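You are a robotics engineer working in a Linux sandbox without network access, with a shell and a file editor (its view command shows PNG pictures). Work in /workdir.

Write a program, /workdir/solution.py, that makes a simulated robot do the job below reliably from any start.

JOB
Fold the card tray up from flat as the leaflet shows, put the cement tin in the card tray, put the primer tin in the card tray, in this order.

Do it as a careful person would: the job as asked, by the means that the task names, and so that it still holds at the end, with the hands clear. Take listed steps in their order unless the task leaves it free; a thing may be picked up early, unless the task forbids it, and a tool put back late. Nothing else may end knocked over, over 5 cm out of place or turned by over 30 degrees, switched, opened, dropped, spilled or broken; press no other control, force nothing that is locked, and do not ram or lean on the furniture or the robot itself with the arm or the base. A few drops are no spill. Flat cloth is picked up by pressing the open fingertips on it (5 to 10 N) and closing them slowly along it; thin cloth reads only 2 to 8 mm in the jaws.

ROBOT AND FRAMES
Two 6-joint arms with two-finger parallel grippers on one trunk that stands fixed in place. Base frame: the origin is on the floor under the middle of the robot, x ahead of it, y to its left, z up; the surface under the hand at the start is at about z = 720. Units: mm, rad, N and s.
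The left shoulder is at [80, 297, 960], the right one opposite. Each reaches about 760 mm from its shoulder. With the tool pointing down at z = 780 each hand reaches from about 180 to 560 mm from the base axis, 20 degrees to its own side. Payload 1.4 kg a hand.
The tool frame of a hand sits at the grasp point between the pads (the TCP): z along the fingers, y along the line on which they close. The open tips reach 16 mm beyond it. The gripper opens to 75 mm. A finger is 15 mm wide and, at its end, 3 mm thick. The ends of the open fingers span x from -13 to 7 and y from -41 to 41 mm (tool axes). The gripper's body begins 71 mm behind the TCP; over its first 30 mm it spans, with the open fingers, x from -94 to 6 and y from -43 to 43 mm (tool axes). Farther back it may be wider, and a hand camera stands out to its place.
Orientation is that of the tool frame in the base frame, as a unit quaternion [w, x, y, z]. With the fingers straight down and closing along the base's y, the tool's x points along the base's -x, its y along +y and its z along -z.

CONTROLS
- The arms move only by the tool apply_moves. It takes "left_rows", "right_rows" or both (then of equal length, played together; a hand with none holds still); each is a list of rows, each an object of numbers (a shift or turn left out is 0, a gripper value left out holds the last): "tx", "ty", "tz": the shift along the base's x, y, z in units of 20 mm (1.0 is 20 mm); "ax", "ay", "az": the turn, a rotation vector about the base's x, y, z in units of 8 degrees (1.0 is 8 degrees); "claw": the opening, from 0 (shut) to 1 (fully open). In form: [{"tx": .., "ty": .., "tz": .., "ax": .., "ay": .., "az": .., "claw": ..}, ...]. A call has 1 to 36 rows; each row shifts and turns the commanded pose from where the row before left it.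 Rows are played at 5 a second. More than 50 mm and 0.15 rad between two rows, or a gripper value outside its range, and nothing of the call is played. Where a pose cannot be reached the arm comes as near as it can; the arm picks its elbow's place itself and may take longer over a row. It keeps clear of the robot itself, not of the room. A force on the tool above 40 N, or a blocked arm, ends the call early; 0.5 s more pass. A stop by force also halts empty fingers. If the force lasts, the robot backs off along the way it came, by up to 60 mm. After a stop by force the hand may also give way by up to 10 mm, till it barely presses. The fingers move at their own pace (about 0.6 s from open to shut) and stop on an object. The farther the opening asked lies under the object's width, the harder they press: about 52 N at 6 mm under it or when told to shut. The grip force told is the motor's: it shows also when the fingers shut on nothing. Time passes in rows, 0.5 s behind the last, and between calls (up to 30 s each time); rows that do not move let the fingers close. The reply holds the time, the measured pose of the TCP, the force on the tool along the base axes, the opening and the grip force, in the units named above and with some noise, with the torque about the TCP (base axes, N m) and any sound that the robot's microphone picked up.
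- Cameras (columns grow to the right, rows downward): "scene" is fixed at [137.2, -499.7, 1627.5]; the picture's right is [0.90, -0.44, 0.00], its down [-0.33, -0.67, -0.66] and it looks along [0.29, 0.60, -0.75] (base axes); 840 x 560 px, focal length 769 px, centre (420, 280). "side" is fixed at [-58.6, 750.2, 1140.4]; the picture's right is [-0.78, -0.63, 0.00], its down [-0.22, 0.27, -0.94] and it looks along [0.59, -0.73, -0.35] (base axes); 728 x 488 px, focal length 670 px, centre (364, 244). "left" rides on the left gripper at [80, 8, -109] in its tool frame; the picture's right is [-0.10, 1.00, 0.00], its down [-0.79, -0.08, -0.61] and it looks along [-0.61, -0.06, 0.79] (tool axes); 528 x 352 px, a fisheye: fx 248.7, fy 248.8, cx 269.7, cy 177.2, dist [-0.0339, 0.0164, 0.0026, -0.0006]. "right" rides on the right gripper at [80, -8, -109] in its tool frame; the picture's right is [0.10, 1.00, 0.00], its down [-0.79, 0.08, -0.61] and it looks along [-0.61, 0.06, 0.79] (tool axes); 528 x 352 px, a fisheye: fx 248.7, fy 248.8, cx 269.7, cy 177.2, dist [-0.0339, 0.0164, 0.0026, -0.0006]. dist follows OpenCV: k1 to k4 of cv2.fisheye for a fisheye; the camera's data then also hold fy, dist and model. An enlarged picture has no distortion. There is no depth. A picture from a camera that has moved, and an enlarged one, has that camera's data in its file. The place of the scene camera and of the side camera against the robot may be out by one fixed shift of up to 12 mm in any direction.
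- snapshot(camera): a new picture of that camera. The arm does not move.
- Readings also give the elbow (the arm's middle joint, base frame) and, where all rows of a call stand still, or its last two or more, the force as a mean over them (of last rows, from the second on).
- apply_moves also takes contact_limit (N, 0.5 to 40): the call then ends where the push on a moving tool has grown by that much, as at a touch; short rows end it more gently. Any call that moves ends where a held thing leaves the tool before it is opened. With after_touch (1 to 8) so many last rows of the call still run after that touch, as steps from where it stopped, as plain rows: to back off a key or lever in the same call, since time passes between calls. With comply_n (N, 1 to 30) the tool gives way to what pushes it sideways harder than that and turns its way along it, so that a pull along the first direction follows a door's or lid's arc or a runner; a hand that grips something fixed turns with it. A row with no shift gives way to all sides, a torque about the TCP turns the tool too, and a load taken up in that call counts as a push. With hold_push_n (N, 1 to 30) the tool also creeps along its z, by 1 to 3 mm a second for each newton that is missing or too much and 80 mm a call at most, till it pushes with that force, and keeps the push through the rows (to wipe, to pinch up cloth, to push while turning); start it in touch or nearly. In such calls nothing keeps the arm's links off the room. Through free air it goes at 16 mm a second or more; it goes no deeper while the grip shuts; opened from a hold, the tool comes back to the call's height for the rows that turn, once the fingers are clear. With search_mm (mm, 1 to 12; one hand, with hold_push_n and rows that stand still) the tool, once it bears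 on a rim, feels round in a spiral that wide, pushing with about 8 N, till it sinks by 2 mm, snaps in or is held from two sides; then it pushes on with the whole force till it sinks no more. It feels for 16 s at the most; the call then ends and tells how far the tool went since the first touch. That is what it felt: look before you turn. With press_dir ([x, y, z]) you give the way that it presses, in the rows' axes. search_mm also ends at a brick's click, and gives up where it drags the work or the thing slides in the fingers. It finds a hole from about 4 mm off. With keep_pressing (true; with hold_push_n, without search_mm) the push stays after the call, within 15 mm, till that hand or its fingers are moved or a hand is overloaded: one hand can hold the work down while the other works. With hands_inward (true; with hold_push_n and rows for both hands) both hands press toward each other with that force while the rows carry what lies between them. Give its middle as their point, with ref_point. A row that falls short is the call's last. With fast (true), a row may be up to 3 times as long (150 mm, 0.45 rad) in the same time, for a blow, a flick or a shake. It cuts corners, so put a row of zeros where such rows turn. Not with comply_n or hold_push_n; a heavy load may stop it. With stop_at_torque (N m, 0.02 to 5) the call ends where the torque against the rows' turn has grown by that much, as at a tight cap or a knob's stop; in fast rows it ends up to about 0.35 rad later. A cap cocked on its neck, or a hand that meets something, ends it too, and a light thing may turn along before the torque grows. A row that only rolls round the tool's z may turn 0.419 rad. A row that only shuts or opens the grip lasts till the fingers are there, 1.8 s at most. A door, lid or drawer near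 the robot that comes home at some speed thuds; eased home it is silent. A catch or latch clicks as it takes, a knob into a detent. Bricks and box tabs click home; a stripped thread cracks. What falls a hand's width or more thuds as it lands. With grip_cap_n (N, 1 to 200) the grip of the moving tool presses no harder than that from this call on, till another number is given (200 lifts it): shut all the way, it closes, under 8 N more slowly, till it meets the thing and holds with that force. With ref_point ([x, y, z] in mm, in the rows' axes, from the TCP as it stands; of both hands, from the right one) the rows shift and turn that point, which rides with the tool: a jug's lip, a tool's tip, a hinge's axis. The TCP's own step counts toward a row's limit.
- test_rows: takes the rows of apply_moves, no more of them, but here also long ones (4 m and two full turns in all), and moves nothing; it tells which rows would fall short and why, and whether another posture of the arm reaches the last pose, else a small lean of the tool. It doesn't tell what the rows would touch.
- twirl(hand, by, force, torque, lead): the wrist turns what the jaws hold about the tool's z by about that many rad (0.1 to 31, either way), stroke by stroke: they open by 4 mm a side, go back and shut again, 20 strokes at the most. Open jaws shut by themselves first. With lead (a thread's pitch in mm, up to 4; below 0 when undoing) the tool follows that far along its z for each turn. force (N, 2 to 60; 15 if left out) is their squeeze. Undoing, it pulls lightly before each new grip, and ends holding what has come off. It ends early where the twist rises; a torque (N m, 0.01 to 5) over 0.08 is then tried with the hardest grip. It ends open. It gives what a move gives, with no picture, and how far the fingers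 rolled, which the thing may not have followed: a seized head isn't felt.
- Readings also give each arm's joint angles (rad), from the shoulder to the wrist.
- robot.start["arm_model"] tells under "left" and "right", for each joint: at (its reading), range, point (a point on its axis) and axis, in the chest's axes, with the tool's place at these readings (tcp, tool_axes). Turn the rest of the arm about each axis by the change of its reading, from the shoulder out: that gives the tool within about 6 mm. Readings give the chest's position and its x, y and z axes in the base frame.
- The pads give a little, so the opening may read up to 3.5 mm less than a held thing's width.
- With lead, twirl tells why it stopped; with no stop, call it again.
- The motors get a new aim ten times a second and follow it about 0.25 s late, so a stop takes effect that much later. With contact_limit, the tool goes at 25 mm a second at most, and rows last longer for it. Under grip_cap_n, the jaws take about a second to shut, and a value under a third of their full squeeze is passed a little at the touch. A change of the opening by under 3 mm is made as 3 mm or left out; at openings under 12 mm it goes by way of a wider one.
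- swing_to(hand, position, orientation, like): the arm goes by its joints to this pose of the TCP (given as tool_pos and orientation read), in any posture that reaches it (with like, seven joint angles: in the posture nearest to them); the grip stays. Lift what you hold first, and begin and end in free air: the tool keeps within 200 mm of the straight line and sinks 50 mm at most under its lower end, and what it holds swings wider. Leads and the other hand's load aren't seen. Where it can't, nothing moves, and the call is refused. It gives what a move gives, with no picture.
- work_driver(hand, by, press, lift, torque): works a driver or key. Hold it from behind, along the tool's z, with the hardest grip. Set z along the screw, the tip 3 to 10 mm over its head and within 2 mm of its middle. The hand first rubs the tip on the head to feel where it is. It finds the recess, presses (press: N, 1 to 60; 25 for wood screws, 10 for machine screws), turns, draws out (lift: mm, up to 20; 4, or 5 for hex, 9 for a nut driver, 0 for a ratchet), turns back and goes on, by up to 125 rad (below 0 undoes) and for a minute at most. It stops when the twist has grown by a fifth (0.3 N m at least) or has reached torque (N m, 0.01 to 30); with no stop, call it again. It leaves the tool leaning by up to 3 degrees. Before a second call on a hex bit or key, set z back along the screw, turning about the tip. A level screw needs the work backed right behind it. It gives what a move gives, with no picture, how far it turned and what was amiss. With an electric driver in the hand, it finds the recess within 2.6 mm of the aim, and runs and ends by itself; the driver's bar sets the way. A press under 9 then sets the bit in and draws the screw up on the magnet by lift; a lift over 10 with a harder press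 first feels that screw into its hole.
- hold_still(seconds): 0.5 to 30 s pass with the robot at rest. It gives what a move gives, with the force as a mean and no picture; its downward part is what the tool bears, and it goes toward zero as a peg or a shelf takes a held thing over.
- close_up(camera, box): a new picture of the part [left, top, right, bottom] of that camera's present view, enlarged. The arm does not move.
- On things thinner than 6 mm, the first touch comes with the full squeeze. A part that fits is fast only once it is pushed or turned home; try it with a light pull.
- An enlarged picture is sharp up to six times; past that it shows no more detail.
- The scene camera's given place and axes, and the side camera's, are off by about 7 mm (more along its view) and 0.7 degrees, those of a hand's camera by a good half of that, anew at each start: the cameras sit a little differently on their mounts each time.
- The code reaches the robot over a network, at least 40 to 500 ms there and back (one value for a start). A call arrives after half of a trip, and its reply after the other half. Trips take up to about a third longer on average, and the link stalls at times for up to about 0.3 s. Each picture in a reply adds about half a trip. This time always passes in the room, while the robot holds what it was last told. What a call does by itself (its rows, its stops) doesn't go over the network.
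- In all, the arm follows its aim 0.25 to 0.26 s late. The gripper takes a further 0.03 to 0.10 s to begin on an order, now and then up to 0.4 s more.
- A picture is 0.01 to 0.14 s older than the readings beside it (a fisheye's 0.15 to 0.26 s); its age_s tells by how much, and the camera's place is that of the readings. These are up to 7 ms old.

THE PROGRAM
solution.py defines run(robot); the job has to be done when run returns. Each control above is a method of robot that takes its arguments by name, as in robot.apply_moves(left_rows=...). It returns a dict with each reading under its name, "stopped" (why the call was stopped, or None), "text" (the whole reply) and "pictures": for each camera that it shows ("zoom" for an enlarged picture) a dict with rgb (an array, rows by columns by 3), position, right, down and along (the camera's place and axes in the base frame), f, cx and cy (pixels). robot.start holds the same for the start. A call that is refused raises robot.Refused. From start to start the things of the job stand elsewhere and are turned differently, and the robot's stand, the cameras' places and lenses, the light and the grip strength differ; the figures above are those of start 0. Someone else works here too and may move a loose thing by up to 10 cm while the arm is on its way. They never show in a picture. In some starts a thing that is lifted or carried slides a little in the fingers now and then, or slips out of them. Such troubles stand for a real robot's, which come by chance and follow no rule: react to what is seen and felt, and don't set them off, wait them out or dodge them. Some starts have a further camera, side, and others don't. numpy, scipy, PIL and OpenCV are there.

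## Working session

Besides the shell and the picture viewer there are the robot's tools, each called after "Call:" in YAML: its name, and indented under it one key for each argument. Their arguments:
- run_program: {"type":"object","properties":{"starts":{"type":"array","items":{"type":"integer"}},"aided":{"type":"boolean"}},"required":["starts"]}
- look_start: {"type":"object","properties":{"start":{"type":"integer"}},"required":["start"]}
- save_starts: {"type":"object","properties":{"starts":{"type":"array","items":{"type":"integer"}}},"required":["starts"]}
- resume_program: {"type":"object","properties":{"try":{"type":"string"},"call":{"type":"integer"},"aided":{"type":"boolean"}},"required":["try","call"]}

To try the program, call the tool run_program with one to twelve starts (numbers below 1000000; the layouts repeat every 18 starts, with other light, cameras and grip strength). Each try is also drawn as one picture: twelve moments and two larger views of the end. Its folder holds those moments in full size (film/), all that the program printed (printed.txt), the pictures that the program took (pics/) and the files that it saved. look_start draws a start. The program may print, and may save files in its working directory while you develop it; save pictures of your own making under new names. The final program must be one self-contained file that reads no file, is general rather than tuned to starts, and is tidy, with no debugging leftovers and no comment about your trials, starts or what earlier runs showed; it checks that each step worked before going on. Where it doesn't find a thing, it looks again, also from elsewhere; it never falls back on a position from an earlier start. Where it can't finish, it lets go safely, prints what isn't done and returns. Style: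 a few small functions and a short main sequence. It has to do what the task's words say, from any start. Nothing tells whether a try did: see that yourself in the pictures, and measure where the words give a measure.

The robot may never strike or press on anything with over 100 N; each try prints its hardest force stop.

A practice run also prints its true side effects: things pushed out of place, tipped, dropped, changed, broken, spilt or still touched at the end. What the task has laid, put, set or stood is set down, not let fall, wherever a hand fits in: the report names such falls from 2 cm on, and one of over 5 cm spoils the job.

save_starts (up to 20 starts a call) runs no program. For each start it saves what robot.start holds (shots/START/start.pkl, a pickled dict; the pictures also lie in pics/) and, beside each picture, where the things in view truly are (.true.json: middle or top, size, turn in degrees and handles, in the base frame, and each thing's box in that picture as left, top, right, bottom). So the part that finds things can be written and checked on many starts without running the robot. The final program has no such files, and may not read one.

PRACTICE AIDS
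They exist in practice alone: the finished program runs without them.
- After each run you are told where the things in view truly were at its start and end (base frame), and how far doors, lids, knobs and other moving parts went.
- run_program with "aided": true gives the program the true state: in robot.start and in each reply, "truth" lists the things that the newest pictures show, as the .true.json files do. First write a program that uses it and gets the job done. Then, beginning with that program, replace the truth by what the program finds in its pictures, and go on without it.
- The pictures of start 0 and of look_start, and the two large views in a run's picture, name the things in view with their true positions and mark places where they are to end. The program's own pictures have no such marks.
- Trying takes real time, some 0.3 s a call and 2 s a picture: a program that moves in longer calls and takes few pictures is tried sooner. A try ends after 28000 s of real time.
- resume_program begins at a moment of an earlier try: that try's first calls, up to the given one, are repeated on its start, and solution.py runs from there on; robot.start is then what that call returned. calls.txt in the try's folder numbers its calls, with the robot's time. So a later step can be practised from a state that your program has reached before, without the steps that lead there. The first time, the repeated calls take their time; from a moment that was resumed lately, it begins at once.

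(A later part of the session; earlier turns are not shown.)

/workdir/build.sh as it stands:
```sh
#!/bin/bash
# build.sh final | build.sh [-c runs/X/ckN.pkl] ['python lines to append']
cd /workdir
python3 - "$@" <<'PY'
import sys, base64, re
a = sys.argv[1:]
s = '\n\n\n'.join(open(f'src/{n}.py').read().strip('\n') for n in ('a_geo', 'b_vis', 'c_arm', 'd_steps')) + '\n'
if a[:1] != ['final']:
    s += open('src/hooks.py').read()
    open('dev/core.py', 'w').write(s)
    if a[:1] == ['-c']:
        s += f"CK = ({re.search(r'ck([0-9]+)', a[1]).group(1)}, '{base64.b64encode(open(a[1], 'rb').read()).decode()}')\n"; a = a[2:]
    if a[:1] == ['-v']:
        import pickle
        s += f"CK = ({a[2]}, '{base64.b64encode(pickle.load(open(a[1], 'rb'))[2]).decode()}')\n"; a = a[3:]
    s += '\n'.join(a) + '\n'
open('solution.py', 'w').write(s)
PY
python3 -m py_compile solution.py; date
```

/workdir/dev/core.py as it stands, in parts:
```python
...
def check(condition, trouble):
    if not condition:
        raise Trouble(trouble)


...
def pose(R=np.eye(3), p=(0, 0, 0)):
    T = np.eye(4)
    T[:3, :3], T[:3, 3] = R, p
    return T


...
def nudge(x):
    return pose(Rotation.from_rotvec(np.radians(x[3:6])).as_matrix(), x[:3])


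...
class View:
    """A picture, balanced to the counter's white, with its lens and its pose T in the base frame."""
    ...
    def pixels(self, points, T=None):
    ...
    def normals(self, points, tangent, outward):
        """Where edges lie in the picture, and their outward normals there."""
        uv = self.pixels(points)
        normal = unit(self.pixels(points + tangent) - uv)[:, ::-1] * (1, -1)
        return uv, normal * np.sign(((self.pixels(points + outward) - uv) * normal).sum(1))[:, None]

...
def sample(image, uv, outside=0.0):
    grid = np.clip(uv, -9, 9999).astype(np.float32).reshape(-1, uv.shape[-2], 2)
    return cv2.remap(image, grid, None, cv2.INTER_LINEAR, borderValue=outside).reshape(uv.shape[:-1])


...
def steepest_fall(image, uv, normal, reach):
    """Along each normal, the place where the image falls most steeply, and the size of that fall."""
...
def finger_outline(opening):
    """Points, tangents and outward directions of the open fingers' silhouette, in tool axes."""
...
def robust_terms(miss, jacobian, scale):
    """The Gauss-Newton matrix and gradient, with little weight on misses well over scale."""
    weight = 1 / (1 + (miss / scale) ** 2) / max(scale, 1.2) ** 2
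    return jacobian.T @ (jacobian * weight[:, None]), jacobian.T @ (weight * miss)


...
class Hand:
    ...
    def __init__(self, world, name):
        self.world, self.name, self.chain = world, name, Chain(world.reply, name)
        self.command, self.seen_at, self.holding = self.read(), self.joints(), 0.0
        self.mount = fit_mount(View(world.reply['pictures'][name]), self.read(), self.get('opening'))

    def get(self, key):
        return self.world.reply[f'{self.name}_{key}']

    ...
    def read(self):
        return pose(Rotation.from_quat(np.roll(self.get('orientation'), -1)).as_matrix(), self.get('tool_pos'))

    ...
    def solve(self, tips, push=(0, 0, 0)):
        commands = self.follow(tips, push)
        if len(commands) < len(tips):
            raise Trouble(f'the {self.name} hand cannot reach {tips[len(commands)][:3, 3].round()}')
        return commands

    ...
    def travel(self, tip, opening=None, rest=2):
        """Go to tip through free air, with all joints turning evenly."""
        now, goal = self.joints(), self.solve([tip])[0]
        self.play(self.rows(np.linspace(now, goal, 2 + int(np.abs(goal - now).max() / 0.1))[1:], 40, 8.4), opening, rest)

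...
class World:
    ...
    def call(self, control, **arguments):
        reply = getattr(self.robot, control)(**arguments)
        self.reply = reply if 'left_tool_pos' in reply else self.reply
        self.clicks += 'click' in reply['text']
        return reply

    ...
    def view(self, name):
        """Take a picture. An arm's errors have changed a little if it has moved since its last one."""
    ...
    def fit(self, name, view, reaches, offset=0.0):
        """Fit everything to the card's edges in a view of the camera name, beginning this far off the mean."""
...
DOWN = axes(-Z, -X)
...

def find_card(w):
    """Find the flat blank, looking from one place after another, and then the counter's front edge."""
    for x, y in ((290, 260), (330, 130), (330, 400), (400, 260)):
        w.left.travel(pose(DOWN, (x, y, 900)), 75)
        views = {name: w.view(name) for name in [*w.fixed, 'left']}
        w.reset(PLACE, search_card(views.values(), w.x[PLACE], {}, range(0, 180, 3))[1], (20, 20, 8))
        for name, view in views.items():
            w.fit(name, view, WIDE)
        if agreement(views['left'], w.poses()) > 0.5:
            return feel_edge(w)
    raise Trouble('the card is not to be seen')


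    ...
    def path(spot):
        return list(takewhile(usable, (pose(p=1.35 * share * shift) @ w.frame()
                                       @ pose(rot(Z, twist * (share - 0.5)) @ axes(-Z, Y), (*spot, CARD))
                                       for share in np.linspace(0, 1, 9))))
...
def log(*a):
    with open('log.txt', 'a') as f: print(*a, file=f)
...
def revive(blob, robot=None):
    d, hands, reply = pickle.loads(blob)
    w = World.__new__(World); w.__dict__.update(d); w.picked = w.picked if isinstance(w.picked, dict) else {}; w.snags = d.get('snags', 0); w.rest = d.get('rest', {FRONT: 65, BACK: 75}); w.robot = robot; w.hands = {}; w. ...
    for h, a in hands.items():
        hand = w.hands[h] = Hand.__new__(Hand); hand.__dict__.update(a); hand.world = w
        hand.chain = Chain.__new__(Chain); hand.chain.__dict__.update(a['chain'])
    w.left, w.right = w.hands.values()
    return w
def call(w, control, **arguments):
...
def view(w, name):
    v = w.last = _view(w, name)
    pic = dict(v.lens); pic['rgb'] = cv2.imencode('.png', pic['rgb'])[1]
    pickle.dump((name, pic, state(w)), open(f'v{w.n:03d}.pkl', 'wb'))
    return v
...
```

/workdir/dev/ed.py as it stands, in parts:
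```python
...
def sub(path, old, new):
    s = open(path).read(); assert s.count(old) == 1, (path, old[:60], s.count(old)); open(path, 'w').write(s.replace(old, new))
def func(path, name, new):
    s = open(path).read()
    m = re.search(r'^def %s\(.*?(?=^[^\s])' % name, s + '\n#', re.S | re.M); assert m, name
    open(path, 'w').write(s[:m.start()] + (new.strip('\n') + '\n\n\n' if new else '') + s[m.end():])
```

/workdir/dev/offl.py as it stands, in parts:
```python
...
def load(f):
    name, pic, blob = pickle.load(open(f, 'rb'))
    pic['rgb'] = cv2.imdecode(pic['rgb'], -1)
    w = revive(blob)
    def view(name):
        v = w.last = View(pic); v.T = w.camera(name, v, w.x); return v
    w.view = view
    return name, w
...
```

```bash
cd /workdir && cut -c1-230 runs/071_start117/log.txt | head -150
```

```text
===== find_card
1 2s l 7 [75] -> [  9. 160. 179.] [ -0.   0. -57.] F [ 1. -1.  0.] o 75.0g0 
5 6s l 11 [0] -> [206. 204. 151.] [  0.   0. -57.] F [-3. -5. -1.] o 0.0g41 
6 8s l 6  -> [158. 309.  64.] [  1.   0. -57.] F [1. 2. 1.] o 0.0g41 
7 10s l 6  -> [158. 311.  -9.] [  0.   0. -57.] F [-1.  0.  1.] o 0.0g41 
8 11s l 2  -> [154. 309. -14.] [ -0.  -0. -57.] F [ 1. -1.  0.] o 0.0g41 
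9 12s l 3  -> [162. 294. -14.] [ -0.   0. -57.] F [-1. -0.  1.] o 0.0g41 
10 13s l 3  -> [169. 281. -15.] [ -0.  -0. -57.] F [-1. -1.  1.] o 0.0g40 
11 14s l 3  -> [173. 267. -15.] [ -0.  -0. -57.] F [-1. -2. -0.] o 0.0g41 
12 16s l 3  -> [179. 258. -14.] [ -0.   0. -57.] F [-2. -0.  1.] o 0.0g41 
13 17s l 3  -> [179. 258. -14.] [ -2.   3. -57.] F [-6. -0.  2.] o 0.0g41 
14 20s l 11  -> [205. 202. 147.] [ -0.  -0. -57.] F [-3. -3. -0.] o 0.0g41 
DONE find_card True call 14 20s [387 292 721] 64.0 t0 
===== fold_first_wall
15 27s l 34 [75] -> [-3.  1. 60.] [  0.   1. -57.] F [-3.  0. -0.] o 75.0g0 
16 LOOK l  agree 0.99 cpu 0.2 [391.  286.5  64.4]  | true [387 292 721] 64.0 t0 
17 29s l 5  -> [-0. -3. 12.] [  0.   0. -57.] F [-2.  0.  5.] o 75.0g0 
18 30s l 2  -> [ 0. -3. 12.] [  0.   0. -57.] F [ 2. -1.  7.] o 74.7g0 
19 31s l 3  -> [ 0. -3. 11.] [  1.   0. -57.] F [-0. -2. 13.] o 74.7g0 
20 32s l 3  -> [-0. -3. 10.] [  1.   0. -57.] F [-1. -2. 20.] o 74.7g0 
21 39s l 29  -> [133. 153.  12.] [  3.  -8. -57.] F [ 6. -9. 21.] o 74.7g0 
22 40s l 5  -> [34. 35. 12.] [  3.  -9. -57.] F [-1. -2. 18.] o 74.7g0 
23 42s l 5  -> [30. 41. 73.] [  3.  -8. -57.] F [ 1. -0. -2.] o 75.0g0 
24 44s l 8 [75] -> [-22.  41. 169.] [ -1.   0. -57.] F [ 0. -0. -1.] o 75.0g0 
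28 LOOK l  agree 0.99 cpu 0.2 [331.2 427.   76.1]  | true [332 424 721] 76.0 t0 
29 47s l 7 [75] -> [-1.  1. 57.] [ -0.  -0. -57.] F [0. 1. 1.] o 75.0g0 
30 LOOK l  agree 0.99 cpu 0.2 [329.8 424.3  76.2]  | true [332 424 721] 76.0 t0 
31 49s l 5  -> [ 0.  0. 11.] [  0.   0. -57.] F [-2. -0.  8.] o 75.0g0 
32 50s l 2  -> [ 1.  1. 10.] [  0.   0. -57.] F [-1. -1.  9.] o 74.7g0 
33 51s l 3  -> [ 1.  1. 10.] [  0.   1. -57.] F [-2. -2. 15.] o 74.7g0 
34 52s l 2  -> [ 1.  1. 10.] [  0.   1. -57.] F [ 2. -0. 23.] o 74.7g0 
35 57s l 21  -> [56. 55. 10.] [  3.  -7. -57.] F [  6. -10.  25.] o 74.7g0 
36 58s l 5  -> [16.  9. 12.] [  3.  -8. -57.] F [ 0. -2. 20.] o 74.7g0 
37 60s l 4  -> [11. 15. 68.] [  2.  -7. -57.] F [-1. -0. -1.] o 75.0g0 
38 62s l 8 [75] -> [ -4.  12. 166.] [ -1.  -0. -57.] F [ 1. -0. -0.] o 75.0g0 
42 LOOK l  agree 0.99 cpu 0.2 [301.6 470.5  83.6]  | true [305 468 721] 84.0 t0 
43 65s l 7 [75] -> [-2. -2. 53.] [ -1.  -0. -57.] F [ 0. -0.  0.] o 75.0g0 
44 LOOK l  agree 0.99 cpu 0.2 [301.7 469.4  83.6]  | true [305 468 721] 84.0 t0 
45 67s l 5  -> [-1.  2. 11.] [  0.   0. -57.] F [-1. -2. 11.] o 74.7g0 
46 68s l 2  -> [-1.  2. 11.] [ -0.   0. -57.] F [-3. -5. 15.] o 74.7g0 
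47 69s l 3  -> [-1.  2. 10.] [  0.   1. -57.] F [-2. -5. 21.] o 74.4g0 
48 70s l 2  -> [-1.  2. 10.] [  0.   1. -57.] F [-1. -5. 26.] o 74.4g0 
49 74s l 14  -> [ 6.  6. 10.] [  0.  -4. -57.] F [ 8. -9. 28.] o 74.1g0 
50 75s l 6  -> [ 2. -5. 11.] [  1.  -5. -57.] F [-0. -5. 23.] o 74.4g0 
51 77s l 4  -> [ 1.  1. 64.] [  0.  -4. -57.] F [ 0.  0. -1.] o 75.0g0 
52 79s l 7 [75] -> [ -1.   9. 163.] [ -1.  -0. -57.] F [-0.  1. -0.] o 75.0g0 
56 LOOK l  agree 0.99 cpu 0.2 [300.1 473.4  84.6]  | true [302 472 721] 84.0 t0 
57 82s l 7 [75] -> [ 1.  1. 50.] [ -1.  -1. -57.] F [ 4.  1. -2.] o 75.0g0 
58 LOOK l  agree 0.99 cpu 0.2 [298.9 472.   84.6]  | true [302 472 721] 84.0 t0 
59 84s l 5  -> [ 4. -0. 12.] [  0.  -0. -57.] F [-2. -3. 13.] o 74.7g0 
60 85s l 2  -> [ 3. -1. 12.] [  0.  -0. -57.] F [-2. -1. 17.] o 74.7g0 
61 86s l 3  -> [ 2. -1. 12.] [  0.  -0. -57.] F [ 0.  1. 23.] o 74.7g0 
62 87s l 2  -> [ 2. -0. 11.] [ -0.   0. -57.] F [-2. -2. 31.] o 74.7g0 
63 90s l 14  -> [ 2. 15.  8.] [ -0.  -1. -57.] F [ 7. -3. 30.] o 75.0g0 
64 92s l 5  -> [ 3. -3. 12.] [  0.  -2. -57.] F [ 4.  1. 27.] o 75.0g0 
65 93s l 4  -> [-4.  7. 57.] [ -1.  -1. -57.] F [ 3.  1. -2.] o 75.0g0 
66 95s l 7 [75] -> [ -5.  -3. 159.] [ -1.  -0. -57.] F [ 2.  1. -2.] o 75.0g0 
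70 LOOK l  agree 0.99 cpu 0.2 [300.4 470.9  84.9]  | true [302 472 721] 84.0 t0 
71 98s l 7 [75] -> [-2. -1. 44.] [ -1.  -0. -57.] F [-0. -0.  1.] o 75.0g0 
72 LOOK l  agree 0.99 cpu 0.2 [300.2 470.6  84.9]  | true [302 472 721] 84.0 t0 
73 100s l 5  -> [-2. -0. 13.] [ -1.  -0. -57.] F [-0. -0.  0.] o 75.0g0 stopped in row 4 (left hand): the force on the tool passed its limit a
   stand clear <run_path>.Trouble: stopped in row 4 (left hand): the force on the tool passed its limit at 40 N (the readings are from after the stop); the commanded pose is now the measured one
74 101s l 4 [75] -> [-2. -0. 13.] [ -1.  -0. -57.] F [0. 1. 0.] o 75.0g0 
75 104s l 10  -> [ -5.   1. 165.] [ -1.   0. -57.] F [-0. -0. -1.] o 75.0g0 
76 105s l 4  -> [  1. -28. 220.] [ -0.  -0. -57.] F [ 1.  2. -0.] o 75.0g0 
77 107s r 4 [75] -> [-890. -169.  190.] [ -1.   0. -57.] F [-0. -1.  2.] o 75.0g0 
78 109s r 8  -> [-613.  -87.  219.] [  0.   0. -57.] F [2. 1. 0.] o 75.0g0 
79 110s l 5 [75] -> [ -3.  12. 177.] [ -0.   0. -57.] F [ 2.  0. -0.] o 75.0g0 
83 LOOK l  agree 0.99 cpu 0.2 [300.9 470.6  85. ]  | true [302 472 721] 84.0 t0 
84 114s l 7 [75] -> [-2. -1. 64.] [ -0.  -0. -57.] F [0. 0. 1.] o 75.0g0 
85 LOOK l  agree 0.99 cpu 0.2 [300.8 470.1  85. ]  | true [302 472 721] 84.0 t0 
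86 116s l 5  -> [ 2. -2. 12.] [  0.  -0. -57.] F [0. 1. 3.] o 75.0g0 
87 116s l 2  -> [ 2. -2. 12.] [  0.  -0. -57.] F [-2. -1.  7.] o 75.0g0 
88 118s l 3  -> [ 1. -2. 12.] [  0.  -0. -57.] F [-1.  1. 12.] o 75.0g0 
89 119s l 2  -> [ 1. -2. 11.] [ -0.  -0. -57.] F [ 1.  1. 19.] o 74.7g0 
90 122s l 13  -> [ 4. 13. 11.] [ -0.  -2. -57.] F [ 6. -6. 19.] o 75.0g0 
91 123s l 5  -> [ 2. -2. 12.] [  0.  -3. -57.] F [-0. -1. 14.] o 75.0g0 
92 125s l 4  -> [-2.  7. 74.] [ -0.  -1. -57.] F [ 1.  1. -2.] o 75.0g0 
93 127s l 7 [75] -> [ -2.   5. 171.] [ -0.   0. -57.] F [ 0.  1. -2.] o 75.0g0 
97 LOOK l  agree 0.99 cpu 0.2 [300.7 471.   85.4]  | true [301 473 721] 85.0 t0 
98 130s l 7 [75] -> [-0.  1. 58.] [  0.  -0. -57.] F [0. 0. 1.] o 75.0g0 
99 LOOK l  agree 0.99 cpu 0.2 [300.3 470.8  85.4]  | true [301 473 721] 85.0 t0 
100 132s l 5  -> [ 0.  1. 12.] [  0.  -0. -57.] F [-1.  0.  7.] o 75.0g0 
101 133s l 2  -> [ 0.  0. 12.] [  0.   0. -57.] F [-1. -1.  9.] o 75.0g0 
102 134s l 3  -> [-0.  0. 11.] [  0.   1. -57.] F [-1.  0. 18.] o 75.0g0 
103 135s l 2  -> [-1.  0. 11.] [ -0.   0. -57.] F [ 0.  2. 24.] o 75.0g0 
104 138s l 13  -> [ 3. 13. 10.] [ -0.  -1. -57.] F [ 7. -6. 27.] o 74.7g0 
105 140s l 5  -> [ 1. -2. 11.] [ -0.  -2. -57.] F [ 2.  0. 17.] o 74.7g0 
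106 141s l 4  -> [-3.  5. 71.] [ -1.  -1. -57.] F [ 0. -0. -2.] o 75.0g0 
107 143s l 7 [75] -> [ -3.   5. 169.] [ -1.   1. -57.] F [-1. -0. -2.] o 75.0g0 
111 LOOK l  agree 0.99 cpu 0.2 [299.6 471.7  86. ]  | true [300 474 721] 85.0 t0 
112 146s l 6 [75] -> [-1.  1. 54.] [ -0.   0. -57.] F [-0.  1.  1.] o 75.0g0 
113 LOOK l  agree 0.99 cpu 0.2 [299.6 471.8  86. ]  | true [300 474 721] 85.0 t0 
114 148s l 5  -> [ 1.  0. 12.] [  0.   0. -57.] F [ 0.  0. 10.] o 75.0g0 
115 149s l 2  -> [ 1.  0. 12.] [  0.   0. -57.] F [ 2.  2. 13.] o 75.0g0 
116 150s l 3  -> [ 0.  0. 11.] [  0.   0. -57.] F [-1. -1. 18.] o 75.0g0 
117 151s l 2  -> [-0. -0. 10.] [ -0.   0. -57.] F [-1. -1. 27.] o 75.0g0 
118 154s l 13  -> [ 3.  9. 10.] [ -0.  -1. -57.] F [ 7. -8. 28.] o 75.0g0 
119 156s l 5  -> [ 1. -3. 11.] [ -0.  -2. -57.] F [-1. -1. 22.] o 74.7g0 
120 157s l 4  -> [-4.  5. 66.] [ -1.  -1. -57.] F [ 2. -0. -2.] o 75.0g0 
121 159s l 7 [75] -> [ -5.   4. 161.] [ -1.   0. -57.] F [ 1.  1. -1.] o 75.0g0 
125 LOOK l  agree 0.99 cpu 0.2 [299.9 471.8  86.2]  | true [300 474 721] 85.0 t0 
126 162s l 7 [75] -> [-2. -1. 50.] [ -0.  -0. -57.] F [1. 0. 1.] o 75.0g0 
127 LOOK l  agree 0.99 cpu 0.2 [299.4 471.3  86.2]  | true [300 474 721] 85.0 t0 
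128 164s l 5  -> [-1. -1. 11.] [ -0.  -0. -57.] F [-1. -1. 15.] o 75.0g0 
129 165s l 2  -> [ 0.  0. 11.] [ -0.   1. -57.] F [-1. -3. 16.] o 75.0g0 
130 166s l 3  -> [-0. -0. 11.] [ -0.   1. -57.] F [-1. -2. 23.] o 75.0g0 
131 167s l 2  -> [-0.  0. 10.] [ -0.   1. -57.] F [-1. -2. 30.] o 75.0g0 
132 170s l 13  -> [2. 8. 8.] [ -0.  -1. -57.] F [  8. -10.  29.] o 74.1g0 
133 172s l 5  -> [ 1. -4. 11.] [ -0.  -2. -57.] F [-0. -3. 26.] o 74.1g0 
134 173s l 4  -> [-4.  6. 58.] [ -1.  -1. -57.] F [-1. -2. -1.] o 75.0g0 
135 175s l 7 [75] -> [ -4.  10. 157.] [ -0.   0. -57.] F [-0. -0. -1.] o 75.0g0 
139 LOOK l  agree 0.99 cpu 0.2 [298.5 472.6  86.7]  | true [299 475 721] 86.0 t0 
140 178s l 7 [75] -> [ 1.  4. 46.] [ -0.  -0. -57.] F [ 0.  1. -0.] o 75.0g0 
141 LOOK l  agree 0.99 cpu 0.2 [298.5 472.7  86.7]  | true [299 475 721] 86.0 t0 
142 180s l 5  -> [ 1.  3. 11.] [ -0.   1. -57.] F [-1. -1. 16.] o 75.0g0 
143 181s l 2  -> [ 0.  3. 11.] [ -0.   1. -57.] F [-3. -1. 21.] o 75.0g0 
144 182s l 3  -> [ 0.  3. 10.] [ -0.   1. -57.] F [-2.  0. 25.] o 75.0g0 
145 183s l 2  -> [ 0.  3. 10.] [ -0.   1. -57.] F [-2. -2. 31.] o 75.0g0 
146 186s l 13  -> [ 2.  7. 12.] [ -0.  -1. -57.] F [ 1. -0.  2.] o 75.0g0 stopped in row 13 (left hand): the force on the tool passed its limit 
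   stand clear <run_path>.Trouble: stopped in row 13 (left hand): the force on the tool passed its limit at 40 N (the readings are from after the stop); the commanded pose is now the measured one
147 188s l 4 [75] -> [ 2.  7. 12.] [ -0.  -1. -57.] F [ 1. -2.  4.] o 75.0g0 
148 190s l 10  -> [ -0.   9. 161.] [ -1.   0. -57.] F [ 4.  2. -1.] o 75.0g0 
149 192s l 4  -> [ -3. -26. 214.] [ -0.   0. -57.] F [-5. -2. -2.] o 75.0g0 
150 193s r 4 [75] -> [-618.  -68.  218.] [  0.   0. -57.] F [-0.  0.  0.] o 75.0g0 
151 194s r 1  -> [-619.  -68.  219.] [ -0.   0. -57.] F [ 2.  2. -0.] o 75.0g0 
152 196s l 5 [75] -> [ -4.  12. 174.] [ -0.   1. -57.] F [2. 1. 0.] o 75.0g0 
156 LOOK l  agree 0.99 cpu 0.2 [298.6 472.9  86.9]  | true [299 476 721] 86.0 t0 
157 198s l 7 [75] -> [ 0.  2. 61.] [  0.   0. -57.] F [1. 0. 0.] o 75.0g0 
158 LOOK l  agree 0.99 cpu 0.2 [298.4 473.1  86.9]  | true [299 476 721] 86.0 t0 
159 200s l 5  -> [ 2.  3. 12.] [  0.   1. -57.] F [-2. -0.  9.] o 75.0g0 
160 201s l 2  -> [ 1.  2. 12.] [  0.   0. -57.] F [ 1.  1. 11.] o 75.0g0 
161 203s l 3  -> [ 1.  2. 11.] [  0.   0. -57.] F [-0.  1. 15.] o 75.0g0 
162 204s l 2  -> [ 1.  2. 11.] [ -0.   0. -57.] F [ 1.  1. 24.] o 74.7g0 
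163 207s l 13  -> [ 4. 12. 10.] [ -0.  -1. -57.] F [ 8. -6. 24.] o 75.0g0 
164 208s l 5  -> [ 1. -2. 11.] [ -0.  -2. -57.] F [-1.  1. 17.] o 75.0g0 
165 210s l 4  -> [-2.  6. 69.] [ -1.  -1. -57.] F [-0.  0. -1.] o 75.0g0 
166 212s l 7 [75] -> [ -4.   5. 168.] [ -1.   0. -57.] F [-0.  0. -1.] o 75.0g0 
170 LOOK l  agree 0.99 cpu 0.2 [298.2 473.2  87.1]  | true [298 476 721] 86.0 t0 
171 215s l 6 [75] -> [-1.  2. 56.] [ -0.  -0. -57.] F [1. 0. 1.] o 75.0g0 
172 LOOK l  agree 0.99 cpu 0.2 [297.5 473.3  87.1]  | true [298 476 721] 86.0 t0 
173 216s l 5  -> [-0. -0. 12.] [  0.  -0. -57.] F [-0. -0. 10.] o 75.0g0 
174 217s l 2  -> [-0. -0. 11.] [  0.   0. -57.] F [-3. -2. 15.] o 74.7g0 
175 219s l 3  -> [-0.  0. 11.] [ -0.   0. -57.] F [-1. -0. 19.] o 74.7g0 
176 220s l 2  -> [-1.  0. 11.] [ -0.   1. -57.] F [-2. -2. 25.] o 74.7g0 
177 223s l 13  -> [ 2.  7. 10.] [ -0.  -1. -57.] F [ 8. -7. 27.] o 74.7g0 
178 224s l 5  -> [ 1. -3. 11.] [ -0.  -2. -57.] F [-1. -3. 22.] o 74.7g0 
179 226s l 4  -> [ 0.  6. 65.] [ -1.  -1. -57.] F [-0.  0. -2.] o 75.0g0 
180 228s l 7 [75] -> [ -1.   7. 161.] [ -1.   0. -57.] F [ 0. -0. -1.] o 75.0g0 
184 LOOK l  agree 0.99 cpu 0.2 [298.2 472.5  87.2]  | true [298 477 721] 86.0 t0 
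```

```bash
cd /workdir && cat > dev/contact.py <<'E'
import sys, glob, re, pickle, numpy as np
sys.path.insert(0,'dev')
import core
from core import *
for d in sorted(glob.glob('runs/06[5-9]_*')+glob.glob('runs/07[1-9]_*')):
    try: L=open(d+'/log.txt').read().split('\n')
    except: continue
    if not L[0].startswith('===== find_card'): continue
    i=[k for k,l in enumerate(L) if l.startswith('===== fold_first')]
    if not i: continue
    i=i[0]
    rows=[l for l in L[i:i+8] if '->' in l]
    hs=[re.search(r'-> \[(.*?)\]',l).group(1).split()[2] for l in rows]
    fs=[re.search(r'F \[(.*?)\]',l).group(1).split()[2] for l in rows]
    v=sorted(glob.glob(d+'/v*.pkl'))
    v=[f for f in v if int(f[-7:-4])>25][0]
    w=revive(pickle.load(open(v,'rb'))[2])
    m=w.left.mount
    print(d[5:], 'h',' '.join(hs),'F',' '.join(fs),'edge %.0f'%w.edge,'mount',m[:3,3].round(1), w.right.mount[:3,3].round(1))
E
python3 dev/contact.py
```

```text
065_start20 h 64. 12. 7. 2. 1. 2. F -1. 0. 1. 2. 11. 10. edge 298 mount [  79.5    6.3 -108.8] [  77.2   -3.3 -110.7]
065_start21 h 65. 12. 2. 2. 1. 1. F 0. 0. 1. 3. 11. 9. edge 346 mount [  84.1    4.8 -107.9] [  87.3  -13.  -113.8]
065_start24 h 63. 9. 6. 1. 0. 1. F -1. 1. 0. 2. 8. 9. edge 248 mount [  84.7    9.6 -107.6] [  76.6   -3.1 -110. ]
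065_start25 h 65. 11. 7. 2. -0. 2. F 1. 0. 1. 4. 10. 16. edge 292 mount [  86.5    7.1 -111.7] [  80.1   -8.4 -105.2]
065_start28 h 64. 10. 6. 2. 1. 3. F 1. 1. 0. 2. 10. 10. edge 247 mount [  84.8    7.  -116. ] [  82.8   -7.1 -111.1]
065_start29 h 64. 11. 7. 1. -0. 2. F -0. 1. 1. 2. 11. 12. edge 293 mount [  82.2   10.5 -111.3] [  79.    -8.4 -116.3]
065_start30 h 64. 9. 7. 2. 1. 3. F 0. 1. 0. 2. 9. 12. edge 294 mount [  85.2    8.  -109.3] [  71.3   -2.9 -100.7]
065_start33 h 64. 10. 8. 3. 2. -7. F 0. 0. 1. 4. 12. 1. edge 173 mount [  84.5   10.  -105.3] [  80.1  -11.4 -117.5]
066_start31 h 65. 11. 9. 2. 1. 1. F -0. 1. 1. 3. 10. 11. edge 243 mount [  78.3   10.  -104.5] [  77.6  -12.8 -109.6]
066_start33 h 65. 11. 7. 2. 2. 4. F -0. 1. 1. 4. 10. 13. edge 254 mount [  84.5   10.  -105.3] [  80.1  -11.4 -117.5]
066_start35 h 63. 10. 7. 2. 1. 2. F -0. -1. 2. 2. 11. 13. edge 246 mount [  77.1   10.  -107.1] [  79.3   -7.1 -112.3]
066_start36 h 64. 10. 9. 1. -1. -6. F 0. 0. 0. 3. 11. 3. edge 317 mount [  76.    10.8 -110.5] [  81.    -7.  -109.2]
066_start37 h 64. 9. 7. 3. 2. 3. F 1. 1. -1. 2. 11. 9. edge 295 mount [  81.2    4.  -113.2] [  81.   -11.2 -111.6]
066_start40 h 64. 11. 7. 1. 1. 2. F 1. 1. 1. 4. 10. 10. edge 252 mount [  81.9   12.1 -108. ] [  80.6   -8.9 -112.5]
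066_start41 h 62. 10. 8. 1. 0. 1. F 0. 0. 0. 2. 10. 9. edge 254 mount [  83.     5.  -110.2] [  79.8   -2.5 -107.7]
069_start100 h 63. 8. 7. 2. 0. 2. F 0. 1. -1. 2. 9. 10. edge 241 mount [  79.7    6.7 -110.2] [  79.7   -7.4 -111.4]
069_start101 h 63. 8. 4. 2. 0. 3. F 0. 0. -0. 2. 9. 11. edge 298 mount [  81.3    6.7 -107.8] [  83.6   -8.2 -111.9]
069_start102 h 61. 8. 6. 1. 0. 3. F -1. 0. 0. 2. 11. 11. edge 299 mount [  80.5    8.1 -112.9] [  81.2  -10.5 -112.9]
069_start103 h 64. 9. 5. 2. 1. 2. F -0. 1. 1. 1. 11. 14. edge 245 mount [  86.8    5.5 -116.1] [  80.   -11.8 -104.6]
069_start104 h 62. 8. 3. 1. 1. -0. F 0. -0. -0. 4. 10. 9. edge 260 mount [  77.2    6.1 -113.7] [  78.3   -5.1 -105.8]
069_start105 h 64. 8. 7. 2. 2. 4. F 0. 0. 0. 3. 11. 12. edge 246 mount [  79.9    9.9 -104.5] [  82.6   -7.5 -109.6]
069_start106 h 64. 11. 6. 1. -0. -1. F 0. 1. 1. 3. 11. 11. edge 347 mount [  83.5    9.2 -111.2] [  83.4   -8.9 -111.4]
069_start108 h 63. 11. 7. 1. -1. 2. F 2. 0. 1. 3. 11. 11. edge 342 mount [  80.1    6.  -116.1] [  82.4   -7.9 -109. ]
071_start117 h 60. 12. 12. 11. 10. 12. F -0. 5. 7. 13. 20. 21. edge 244 mount [  81.3    2.7 -105. ] [  80.1   -5.1 -110.7]
```

View /workdir/runs/070_start117/pics/000_left.png

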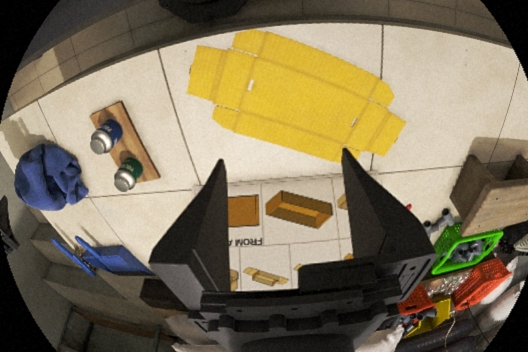

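```bash
cd /workdir && cat > dev/mnt.py <<'E'
import sys, glob, json, pickle, numpy as np, cv2
sys.path.insert(0,'dev')
from core import *
def load(png):
    p=json.load(open(png[:-4]+'.json')); p['rgb']=cv2.imread(png)[...,::-1].copy(); return p
if __name__=='__main__':
    w=revive(pickle.load(open('runs/071_start117/v016.pkl','rb'))[2])
    ims=[]
    for f in ('runs/071_start117/pics/000_left.png',):
        v=View(load(f)); v.T=w.left.mount
        pts,t,o=finger_outline(75.1)
        s=4
        im=cv2.resize(v.lens['rgb'][...,::-1],None,fx=s,fy=s,interpolation=cv2.INTER_CUBIC)
        for p in v.pixels(pts): cv2.circle(im,tuple(np.round((p+.5)*s-.5).astype(int)),3,(0,0,255),-1)
        ims.append(im[130*s:300*s,130*s:450*s])
    name,pic,_=pickle.load(open('runs/071_start117/v004.pkl','rb')); pic['rgb']=cv2.imdecode(pic['rgb'],1)
    v=View(pic); v.T=w.left.mount
    im=cv2.resize(v.lens['rgb'][...,::-1],None,fx=s,fy=s,interpolation=cv2.INTER_CUBIC)
    for p in v.pixels(pts): cv2.circle(im,tuple(np.round((p+.5)*s-.5).astype(int)),3,(0,0,255),-1)
    ims.append(im[130*s:300*s,130*s:450*s])
    cv2.imwrite('/tmp/m.png',np.vstack(ims))
    print(w.left.mount)
E
python3 dev/mnt.py; cat runs/071_start117/pics/000_left.json
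```

```text
[[  -0.1   -0.8   -0.6   81.3]
 [   1.    -0.1   -0.1    2.7]
 [  -0.    -0.6    0.8 -105. ]
 [   0.     0.     0.     1. ]]
{"position": [225.9, 257.8, 1130.0], "right": [0.0962, 0.9954, -0.0011], "down": [0.7887, -0.0756, 0.6101], "along": [0.6072, -0.0595, -0.7923], "f": 248.7, "cx": 269.7, "cy": 177.2, "fy": 248.8, "dist": [-0.0339, 0.0164, 0.0026, -0.0006], "model": "fisheye", "age_s": 0.251}
```

View /tmp/m.png

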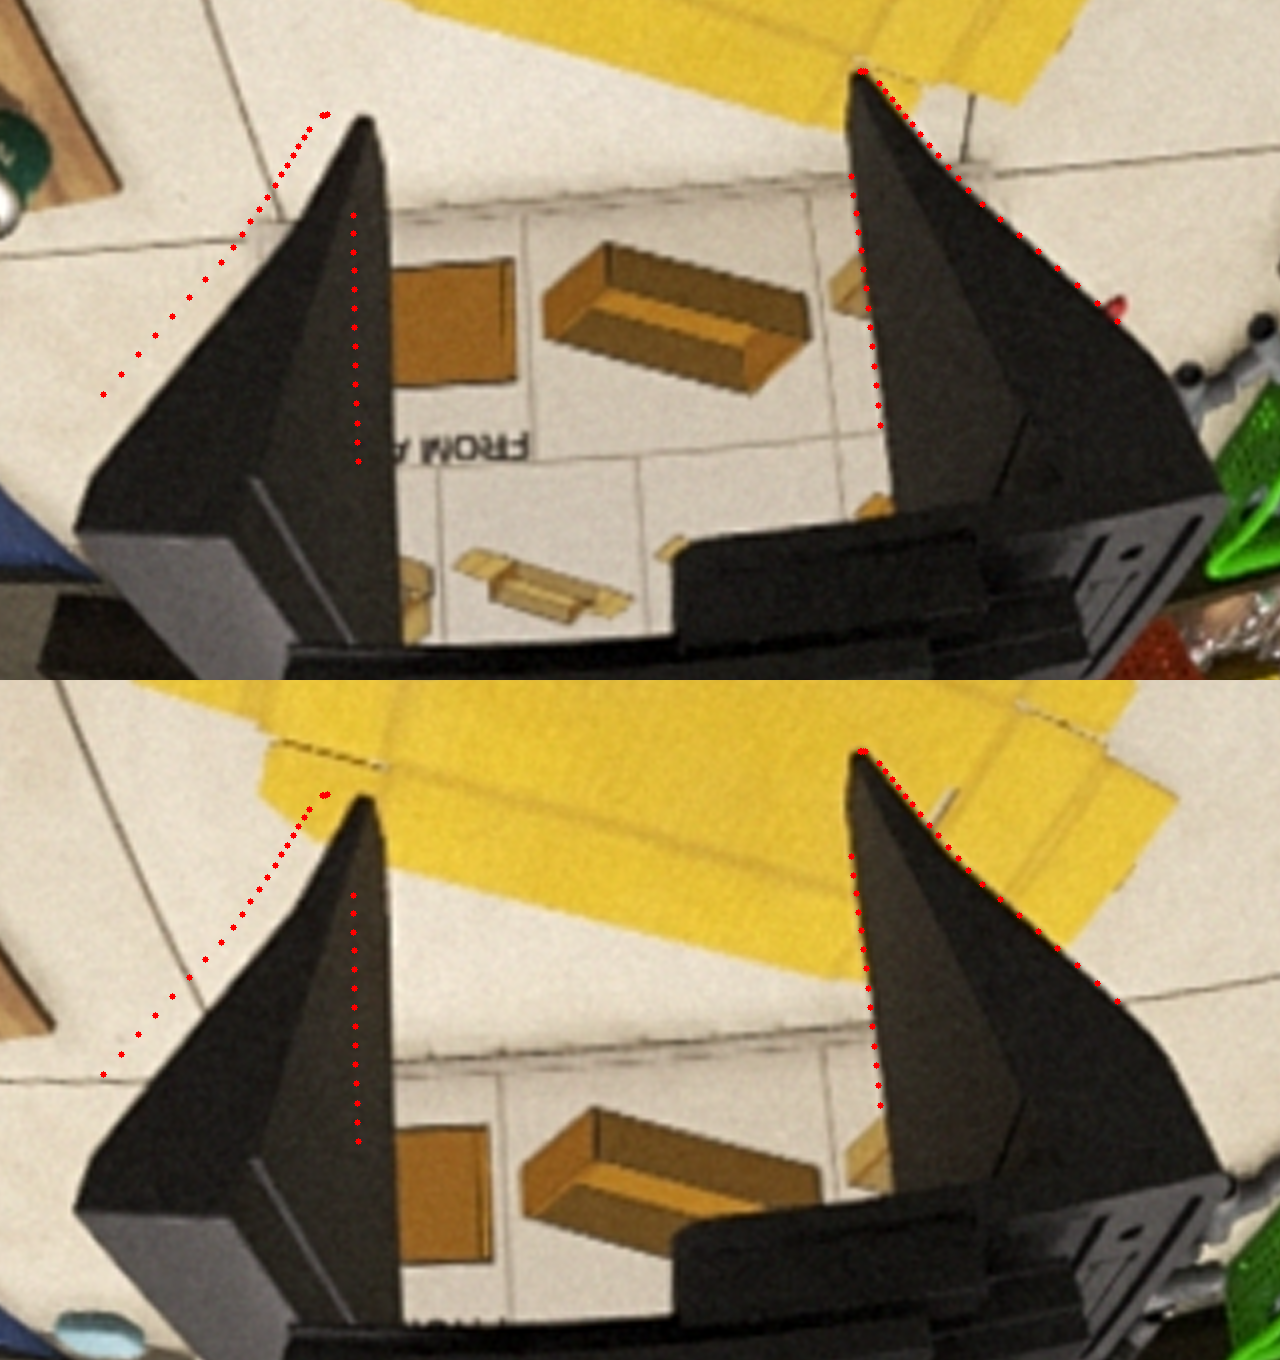

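```bash
cd /workdir && cp -r src src_ctx11; cat dev/ed.py
```

```text
import re
A, B, C, D, H = ('/workdir/src/%s.py' % n for n in ('a_geo', 'b_vis', 'c_arm', 'd_steps', 'hooks'))
def sub(path, old, new):
    s = open(path).read(); assert s.count(old) == 1, (path, old[:60], s.count(old)); open(path, 'w').write(s.replace(old, new))
def func(path, name, new):
    s = open(path).read()
    m = re.search(r'^def %s\(.*?(?=^[^\s])' % name, s + '\n#', re.S | re.M); assert m, name
    open(path, 'w').write(s[:m.start()] + (new.strip('\n') + '\n\n\n' if new else '') + s[m.end():])
```

Call:
save_starts:
  starts: [200,201,202,203,204,205,206,207,208,209,210,211,212,213,214,215,216,217,218,219]

```text
shots/200: start.pkl, pics/000_scene.true.json, pics/000_right.true.json, pics/000_left.true.json, pics/000_side.true.json
shots/201: start.pkl, pics/000_scene.true.json, pics/000_right.true.json, pics/000_left.true.json, pics/000_side.true.json
shots/202: start.pkl, pics/000_scene.true.json, pics/000_right.true.json, pics/000_left.true.json, pics/000_side.true.json
shots/203: start.pkl, pics/000_scene.true.json, pics/000_right.true.json, pics/000_left.true.json, pics/000_side.true.json
shots/204: start.pkl, pics/000_scene.true.json, pics/000_right.true.json, pics/000_left.true.json, pics/000_side.true.json
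shots/205: start.pkl, pics/000_scene.true.json, pics/000_right.true.json, pics/000_left.true.json, pics/000_side.true.json
shots/206: start.pkl, pics/000_scene.true.json, pics/000_right.true.json, pics/000_left.true.json, pics/000_side.true.json
shots/207: start.pkl, pics/000_scene.true.json, pics/000_right.true.json, pics/000_left.true.json, pics/000_side.true.json
shots/208: start.pkl, pics/000_scene.true.json, pics/000_right.true.json, pics/000_left.true.json, pics/000_side.true.json
shots/209: start.pkl, pics/000_scene.true.json, pics/000_right.true.json, pics/000_left.true.json, pics/000_side.true.json
shots/210: start.pkl, pics/000_scene.true.json, pics/000_right.true.json, pics/000_left.true.json, pics/000_side.true.json
shots/211: start.pkl, pics/000_scene.true.json, pics/000_right.true.json, pics/000_left.true.json, pics/000_side.true.json
shots/212: start.pkl, pics/000_scene.true.json, pics/000_right.true.json, pics/000_left.true.json, pics/000_side.true.json
shots/213: start.pkl, pics/000_scene.true.json, pics/000_right.true.json, pics/000_left.true.json, pics/000_side.true.json
shots/214: start.pkl, pics/000_scene.true.json, pics/000_right.true.json, pics/000_left.true.json, pics/000_side.true.json
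shots/215: start.pkl, pics/000_scene.true.json, pics/000_right.true.json, pics/000_left.true.json, pics/000_side.true.json
shots/216: start.pkl, pics/000_scene.true.json, pics/000_right.true.json, pics/000_left.true.json, pics/000_side.true.json
shots/217: start.pkl, pics/000_scene.true.json, pics/000_right.true.json, pics/000_left.true.json, pics/000_side.true.json
shots/218: start.pkl, pics/000_scene.true.json, pics/000_right.true.json, pics/000_left.true.json, pics/000_side.true.json
shots/219: start.pkl, pics/000_scene.true.json, pics/000_right.true.json, pics/000_left.true.json, pics/000_side.true.json
```

Call:
save_starts:
  starts: [220,221,222,223,224,225,226,227,228,229,230,231,232,233,234,235,236,237,238,239]

```text
shots/220: start.pkl, pics/000_scene.true.json, pics/000_right.true.json, pics/000_left.true.json, pics/000_side.true.json
shots/221: start.pkl, pics/000_scene.true.json, pics/000_right.true.json, pics/000_left.true.json, pics/000_side.true.json
shots/222: start.pkl, pics/000_scene.true.json, pics/000_right.true.json, pics/000_left.true.json, pics/000_side.true.json
shots/223: start.pkl, pics/000_scene.true.json, pics/000_right.true.json, pics/000_left.true.json, pics/000_side.true.json
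shots/224: start.pkl, pics/000_scene.true.json, pics/000_right.true.json, pics/000_left.true.json, pics/000_side.true.json
shots/225: start.pkl, pics/000_scene.true.json, pics/000_right.true.json, pics/000_left.true.json, pics/000_side.true.json
shots/226: start.pkl, pics/000_scene.true.json, pics/000_right.true.json, pics/000_left.true.json, pics/000_side.true.json
shots/227: start.pkl, pics/000_scene.true.json, pics/000_right.true.json, pics/000_left.true.json, pics/000_side.true.json
shots/228: start.pkl, pics/000_scene.true.json, pics/000_right.true.json, pics/000_left.true.json, pics/000_side.true.json
shots/229: start.pkl, pics/000_scene.true.json, pics/000_right.true.json, pics/000_left.true.json, pics/000_side.true.json
shots/230: start.pkl, pics/000_scene.true.json, pics/000_right.true.json, pics/000_left.true.json, pics/000_side.true.json
shots/231: start.pkl, pics/000_scene.true.json, pics/000_right.true.json, pics/000_left.true.json, pics/000_side.true.json
shots/232: start.pkl, pics/000_scene.true.json, pics/000_right.true.json, pics/000_left.true.json, pics/000_side.true.json
shots/233: start.pkl, pics/000_scene.true.json, pics/000_right.true.json, pics/000_left.true.json, pics/000_side.true.json
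shots/234: start.pkl, pics/000_scene.true.json, pics/000_right.true.json, pics/000_left.true.json, pics/000_side.true.json
shots/235: start.pkl, pics/000_scene.true.json, pics/000_right.true.json, pics/000_left.true.json, pics/000_side.true.json
shots/236: start.pkl, pics/000_scene.true.json, pics/000_right.true.json, pics/000_left.true.json, pics/000_side.true.json
shots/237: start.pkl, pics/000_scene.true.json, pics/000_right.true.json, pics/000_left.true.json, pics/000_side.true.json
shots/238: start.pkl, pics/000_scene.true.json, pics/000_right.true.json, pics/000_left.true.json, pics/000_side.true.json
shots/239: start.pkl, pics/000_scene.true.json, pics/000_right.true.json, pics/000_left.true.json, pics/000_side.true.json
```

Call:
save_starts:
  starts: [240,241,242,243,244,245,246,247,248,249,250,251,252,253,254,255,256,257,258,117]

```text
shots/240: start.pkl, pics/000_scene.true.json, pics/000_right.true.json, pics/000_left.true.json, pics/000_side.true.json
shots/241: start.pkl, pics/000_scene.true.json, pics/000_right.true.json, pics/000_left.true.json, pics/000_side.true.json
shots/242: start.pkl, pics/000_scene.true.json, pics/000_right.true.json, pics/000_left.true.json, pics/000_side.true.json
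shots/243: start.pkl, pics/000_scene.true.json, pics/000_right.true.json, pics/000_left.true.json, pics/000_side.true.json
shots/244: start.pkl, pics/000_scene.true.json, pics/000_right.true.json, pics/000_left.true.json, pics/000_side.true.json
shots/245: start.pkl, pics/000_scene.true.json, pics/000_right.true.json, pics/000_left.true.json, pics/000_side.true.json
shots/246: start.pkl, pics/000_scene.true.json, pics/000_right.true.json, pics/000_left.true.json, pics/000_side.true.json
shots/247: start.pkl, pics/000_scene.true.json, pics/000_right.true.json, pics/000_left.true.json, pics/000_side.true.json
shots/248: start.pkl, pics/000_scene.true.json, pics/000_right.true.json, pics/000_left.true.json, pics/000_side.true.json
shots/249: start.pkl, pics/000_scene.true.json, pics/000_right.true.json, pics/000_left.true.json, pics/000_side.true.json
shots/250: start.pkl, pics/000_scene.true.json, pics/000_right.true.json, pics/000_left.true.json, pics/000_side.true.json
shots/251: start.pkl, pics/000_scene.true.json, pics/000_right.true.json, pics/000_left.true.json, pics/000_side.true.json
shots/252: start.pkl, pics/000_scene.true.json, pics/000_right.true.json, pics/000_left.true.json, pics/000_side.true.json
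shots/253: start.pkl, pics/000_scene.true.json, pics/000_right.true.json, pics/000_left.true.json, pics/000_side.true.json
shots/254: start.pkl, pics/000_scene.true.json, pics/000_right.true.json, pics/000_left.true.json, pics/000_side.true.json
shots/255: start.pkl, pics/000_scene.true.json, pics/000_right.true.json, pics/000_left.true.json, pics/000_side.true.json
shots/256: start.pkl, pics/000_scene.true.json, pics/000_right.true.json, pics/000_left.true.json, pics/000_side.true.json
shots/257: start.pkl, pics/000_scene.true.json, pics/000_right.true.json, pics/000_left.true.json, pics/000_side.true.json
shots/258: start.pkl, pics/000_scene.true.json, pics/000_right.true.json, pics/000_left.true.json, pics/000_side.true.json
shots/117: start.pkl, pics/000_scene.true.json, pics/000_right.true.json, pics/000_left.true.json, pics/000_side.true.json
```

```bash
cd /workdir && cp dev/core.py dev/core_old.py && python3 - <<'E'
import sys; sys.path.insert(0,'dev')
from ed import *
func(B,'fit_mount','''
def fit_mount(view, tool, opening):
    """A hand camera's true pose in tool axes, from where it sees the open fingers, and the share of them that fits."""
    view.T = mount = np.linalg.inv(tool) @ view.T
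    points, tangent, outward = finger_outline(opening)
    shifts, beside = np.mgrid[-18:19:1.5, -18:19:1.5, -21:22:1.5].reshape(3, -1).T, 2.5 * view.normals(points, tangent, outward)[1]
    uv = view.pixels(points - (shifts @ mount[:3, :3].T)[:, None])
    contrast = np.clip(sample(view.light, uv + beside) - sample(view.light, uv - beside), -20, 50)
    x, prior = np.r_[shifts[contrast.mean(1).argmax()], 0, 0, 0], np.diag(np.array([3, 3, 4.5, 0.2, 0.2, 0.2]) ** -2.0)
    for reach in (6, 3, 2):
        view.T = mount @ nudge(x)
        uv, normal = view.normals(points, tangent, outward)
        edge, fall = steepest_fall(-view.light, uv, normal, reach)
        for _ in range(3):
            misses = np.array([((view.pixels(points, mount @ nudge(x + d)) - edge) * normal).sum(1)[fall > 15]
                               for d in 0.01 * np.eye(7, 6, -1)])
            H, g = robust_terms(misses[0], (misses[1:] - misses[0]).T / 0.01, reach / 3)
            x -= np.linalg.solve(H + prior, g + prior @ x)
    return mount @ nudge(x), (np.abs(misses[0]) < 1).sum() / len(points)
''')
E
./build.sh; cat > dev/mnt2.py <<'E'
import sys, glob, pickle, time, numpy as np
sys.path.insert(0,'dev')
import core, core_old
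from core import *
rows=[]
for f in sorted(glob.glob('shots/*/start.pkl')):
    s=pickle.load(open(f,'rb'))
    for h in ('left','right'):
        T=pose(Rotation.from_quat(np.roll(s[h+'_orientation'],-1)).as_matrix(), s[h+'_tool_pos'])
        t=time.process_time()
        m,q=fit_mount(View(s['pictures'][h]),T,s[h+'_opening']); t=time.process_time()-t
        o=core_old.fit_mount(View(s['pictures'][h]),T,s[h+'_opening'])
        d=np.linalg.norm((m-o)[:3,3])
        rows.append((q,d,*(m[:3,3]-(80,8 if h=='left' else -8,-109)),t))
        if d>0.5 or q<0.8: print(f.split('/')[1],h,'q %.2f d %.1f'%(q,d),m[:3,3].round(1),o[:3,3].round(1))
r=np.array(rows); print(len(r),np.percentile(r,[0,5,50,95,100],axis=0).round(2).tolist())
E
python3 dev/mnt2.py
```

```text
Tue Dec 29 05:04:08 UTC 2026
117 left q 0.99 d 12.2 [  88.1   -0.3 -114.7] [  81.3    2.7 -105. ]
156 [[0.83, 0.0, -8.03, -8.26, -9.18, 0.11], [0.88, 0.0, -5.12, -3.5, -6.4, 0.11], [0.99, 0.01, 0.23, 0.2, -0.78, 0.12], [1.0, 0.04, 5.59, 3.37, 5.88, 0.15], [1.0, 12.19, 9.34, 6.81, 9.84, 0.22]]
```

```bash
cd /workdir && python3 - <<'E'
import sys; sys.path.insert(0,'dev')
from ed import *
sub(B,'''    """A hand camera's true pose in tool axes, from where it sees the open fingers, and the share of them that fits."""''',
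'''    """A hand camera's true pose in tool axes, from where it sees the open fingers; None if both don't fit."""''')
sub(B,'''    shifts, beside = np.mgrid[-18:19:1.5, -18:19:1.5, -21:22:1.5].reshape(3, -1).T, 2.5 * view.normals(points, tangent, outward)[1]
    uv = view.pixels(points - (shifts @ mount[:3, :3].T)[:, None])
''','''    shifts = np.mgrid[-18:19:1.5, -18:19:1.5, -21:22:1.5].reshape(3, -1).T
    uv = view.pixels(points - (shifts @ mount[:3, :3].T)[:, None])
    beside = 2.5 * view.normals(points, tangent, outward)[1]
''')
sub(B,'''    return mount @ nudge(x), (np.abs(misses[0]) < 1).sum() / len(points)''',
'''    return mount @ nudge(x) if (np.abs(misses[0]) < 1).sum() > 0.65 * len(points) else None''')
sub(C,'''        self.mount = fit_mount(View(world.reply['pictures'][name]), self.read(), self.get('opening'))
''','''        self.calibrate(world.reply)

    def calibrate(self, reply):
        self.mount = fit_mount(View(reply['pictures'][self.name]), self.read(), self.get('opening'))
''')
sub(D,'''def find_card(w):
    """Find the flat blank, looking from one place after another, and then the counter's front edge."""
''','''def calibrate_cameras(w):
    """Where a hand's camera has not made out its fingers, let it look at them against other parts of the counter."""
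    for hand, side in ((w.left, 1), (w.right, -1)):
        for x, y in ((300, 260), (330, 130), (330, 400)):
            if hand.mount is None:
                hand.travel(pose(DOWN, (x, side * y, 900)), 75)
                hand.calibrate(w.call('snapshot', camera=hand.name))
        check(hand.mount is not None, f'the {hand.name} camera does not show the fingers')


def find_card(w):
    """Find the flat blank, looking from one place after another, and then the counter's front edge."""
    calibrate_cameras(w)
''')
E
./build.sh 'LAST=1' '_fm = fit_mount' 'FM = []' 'def fit_mount(*a):
    FM.append(1); return None if len(FM) <= 2 else _fm(*a)'
```

```text
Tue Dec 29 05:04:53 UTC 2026
```

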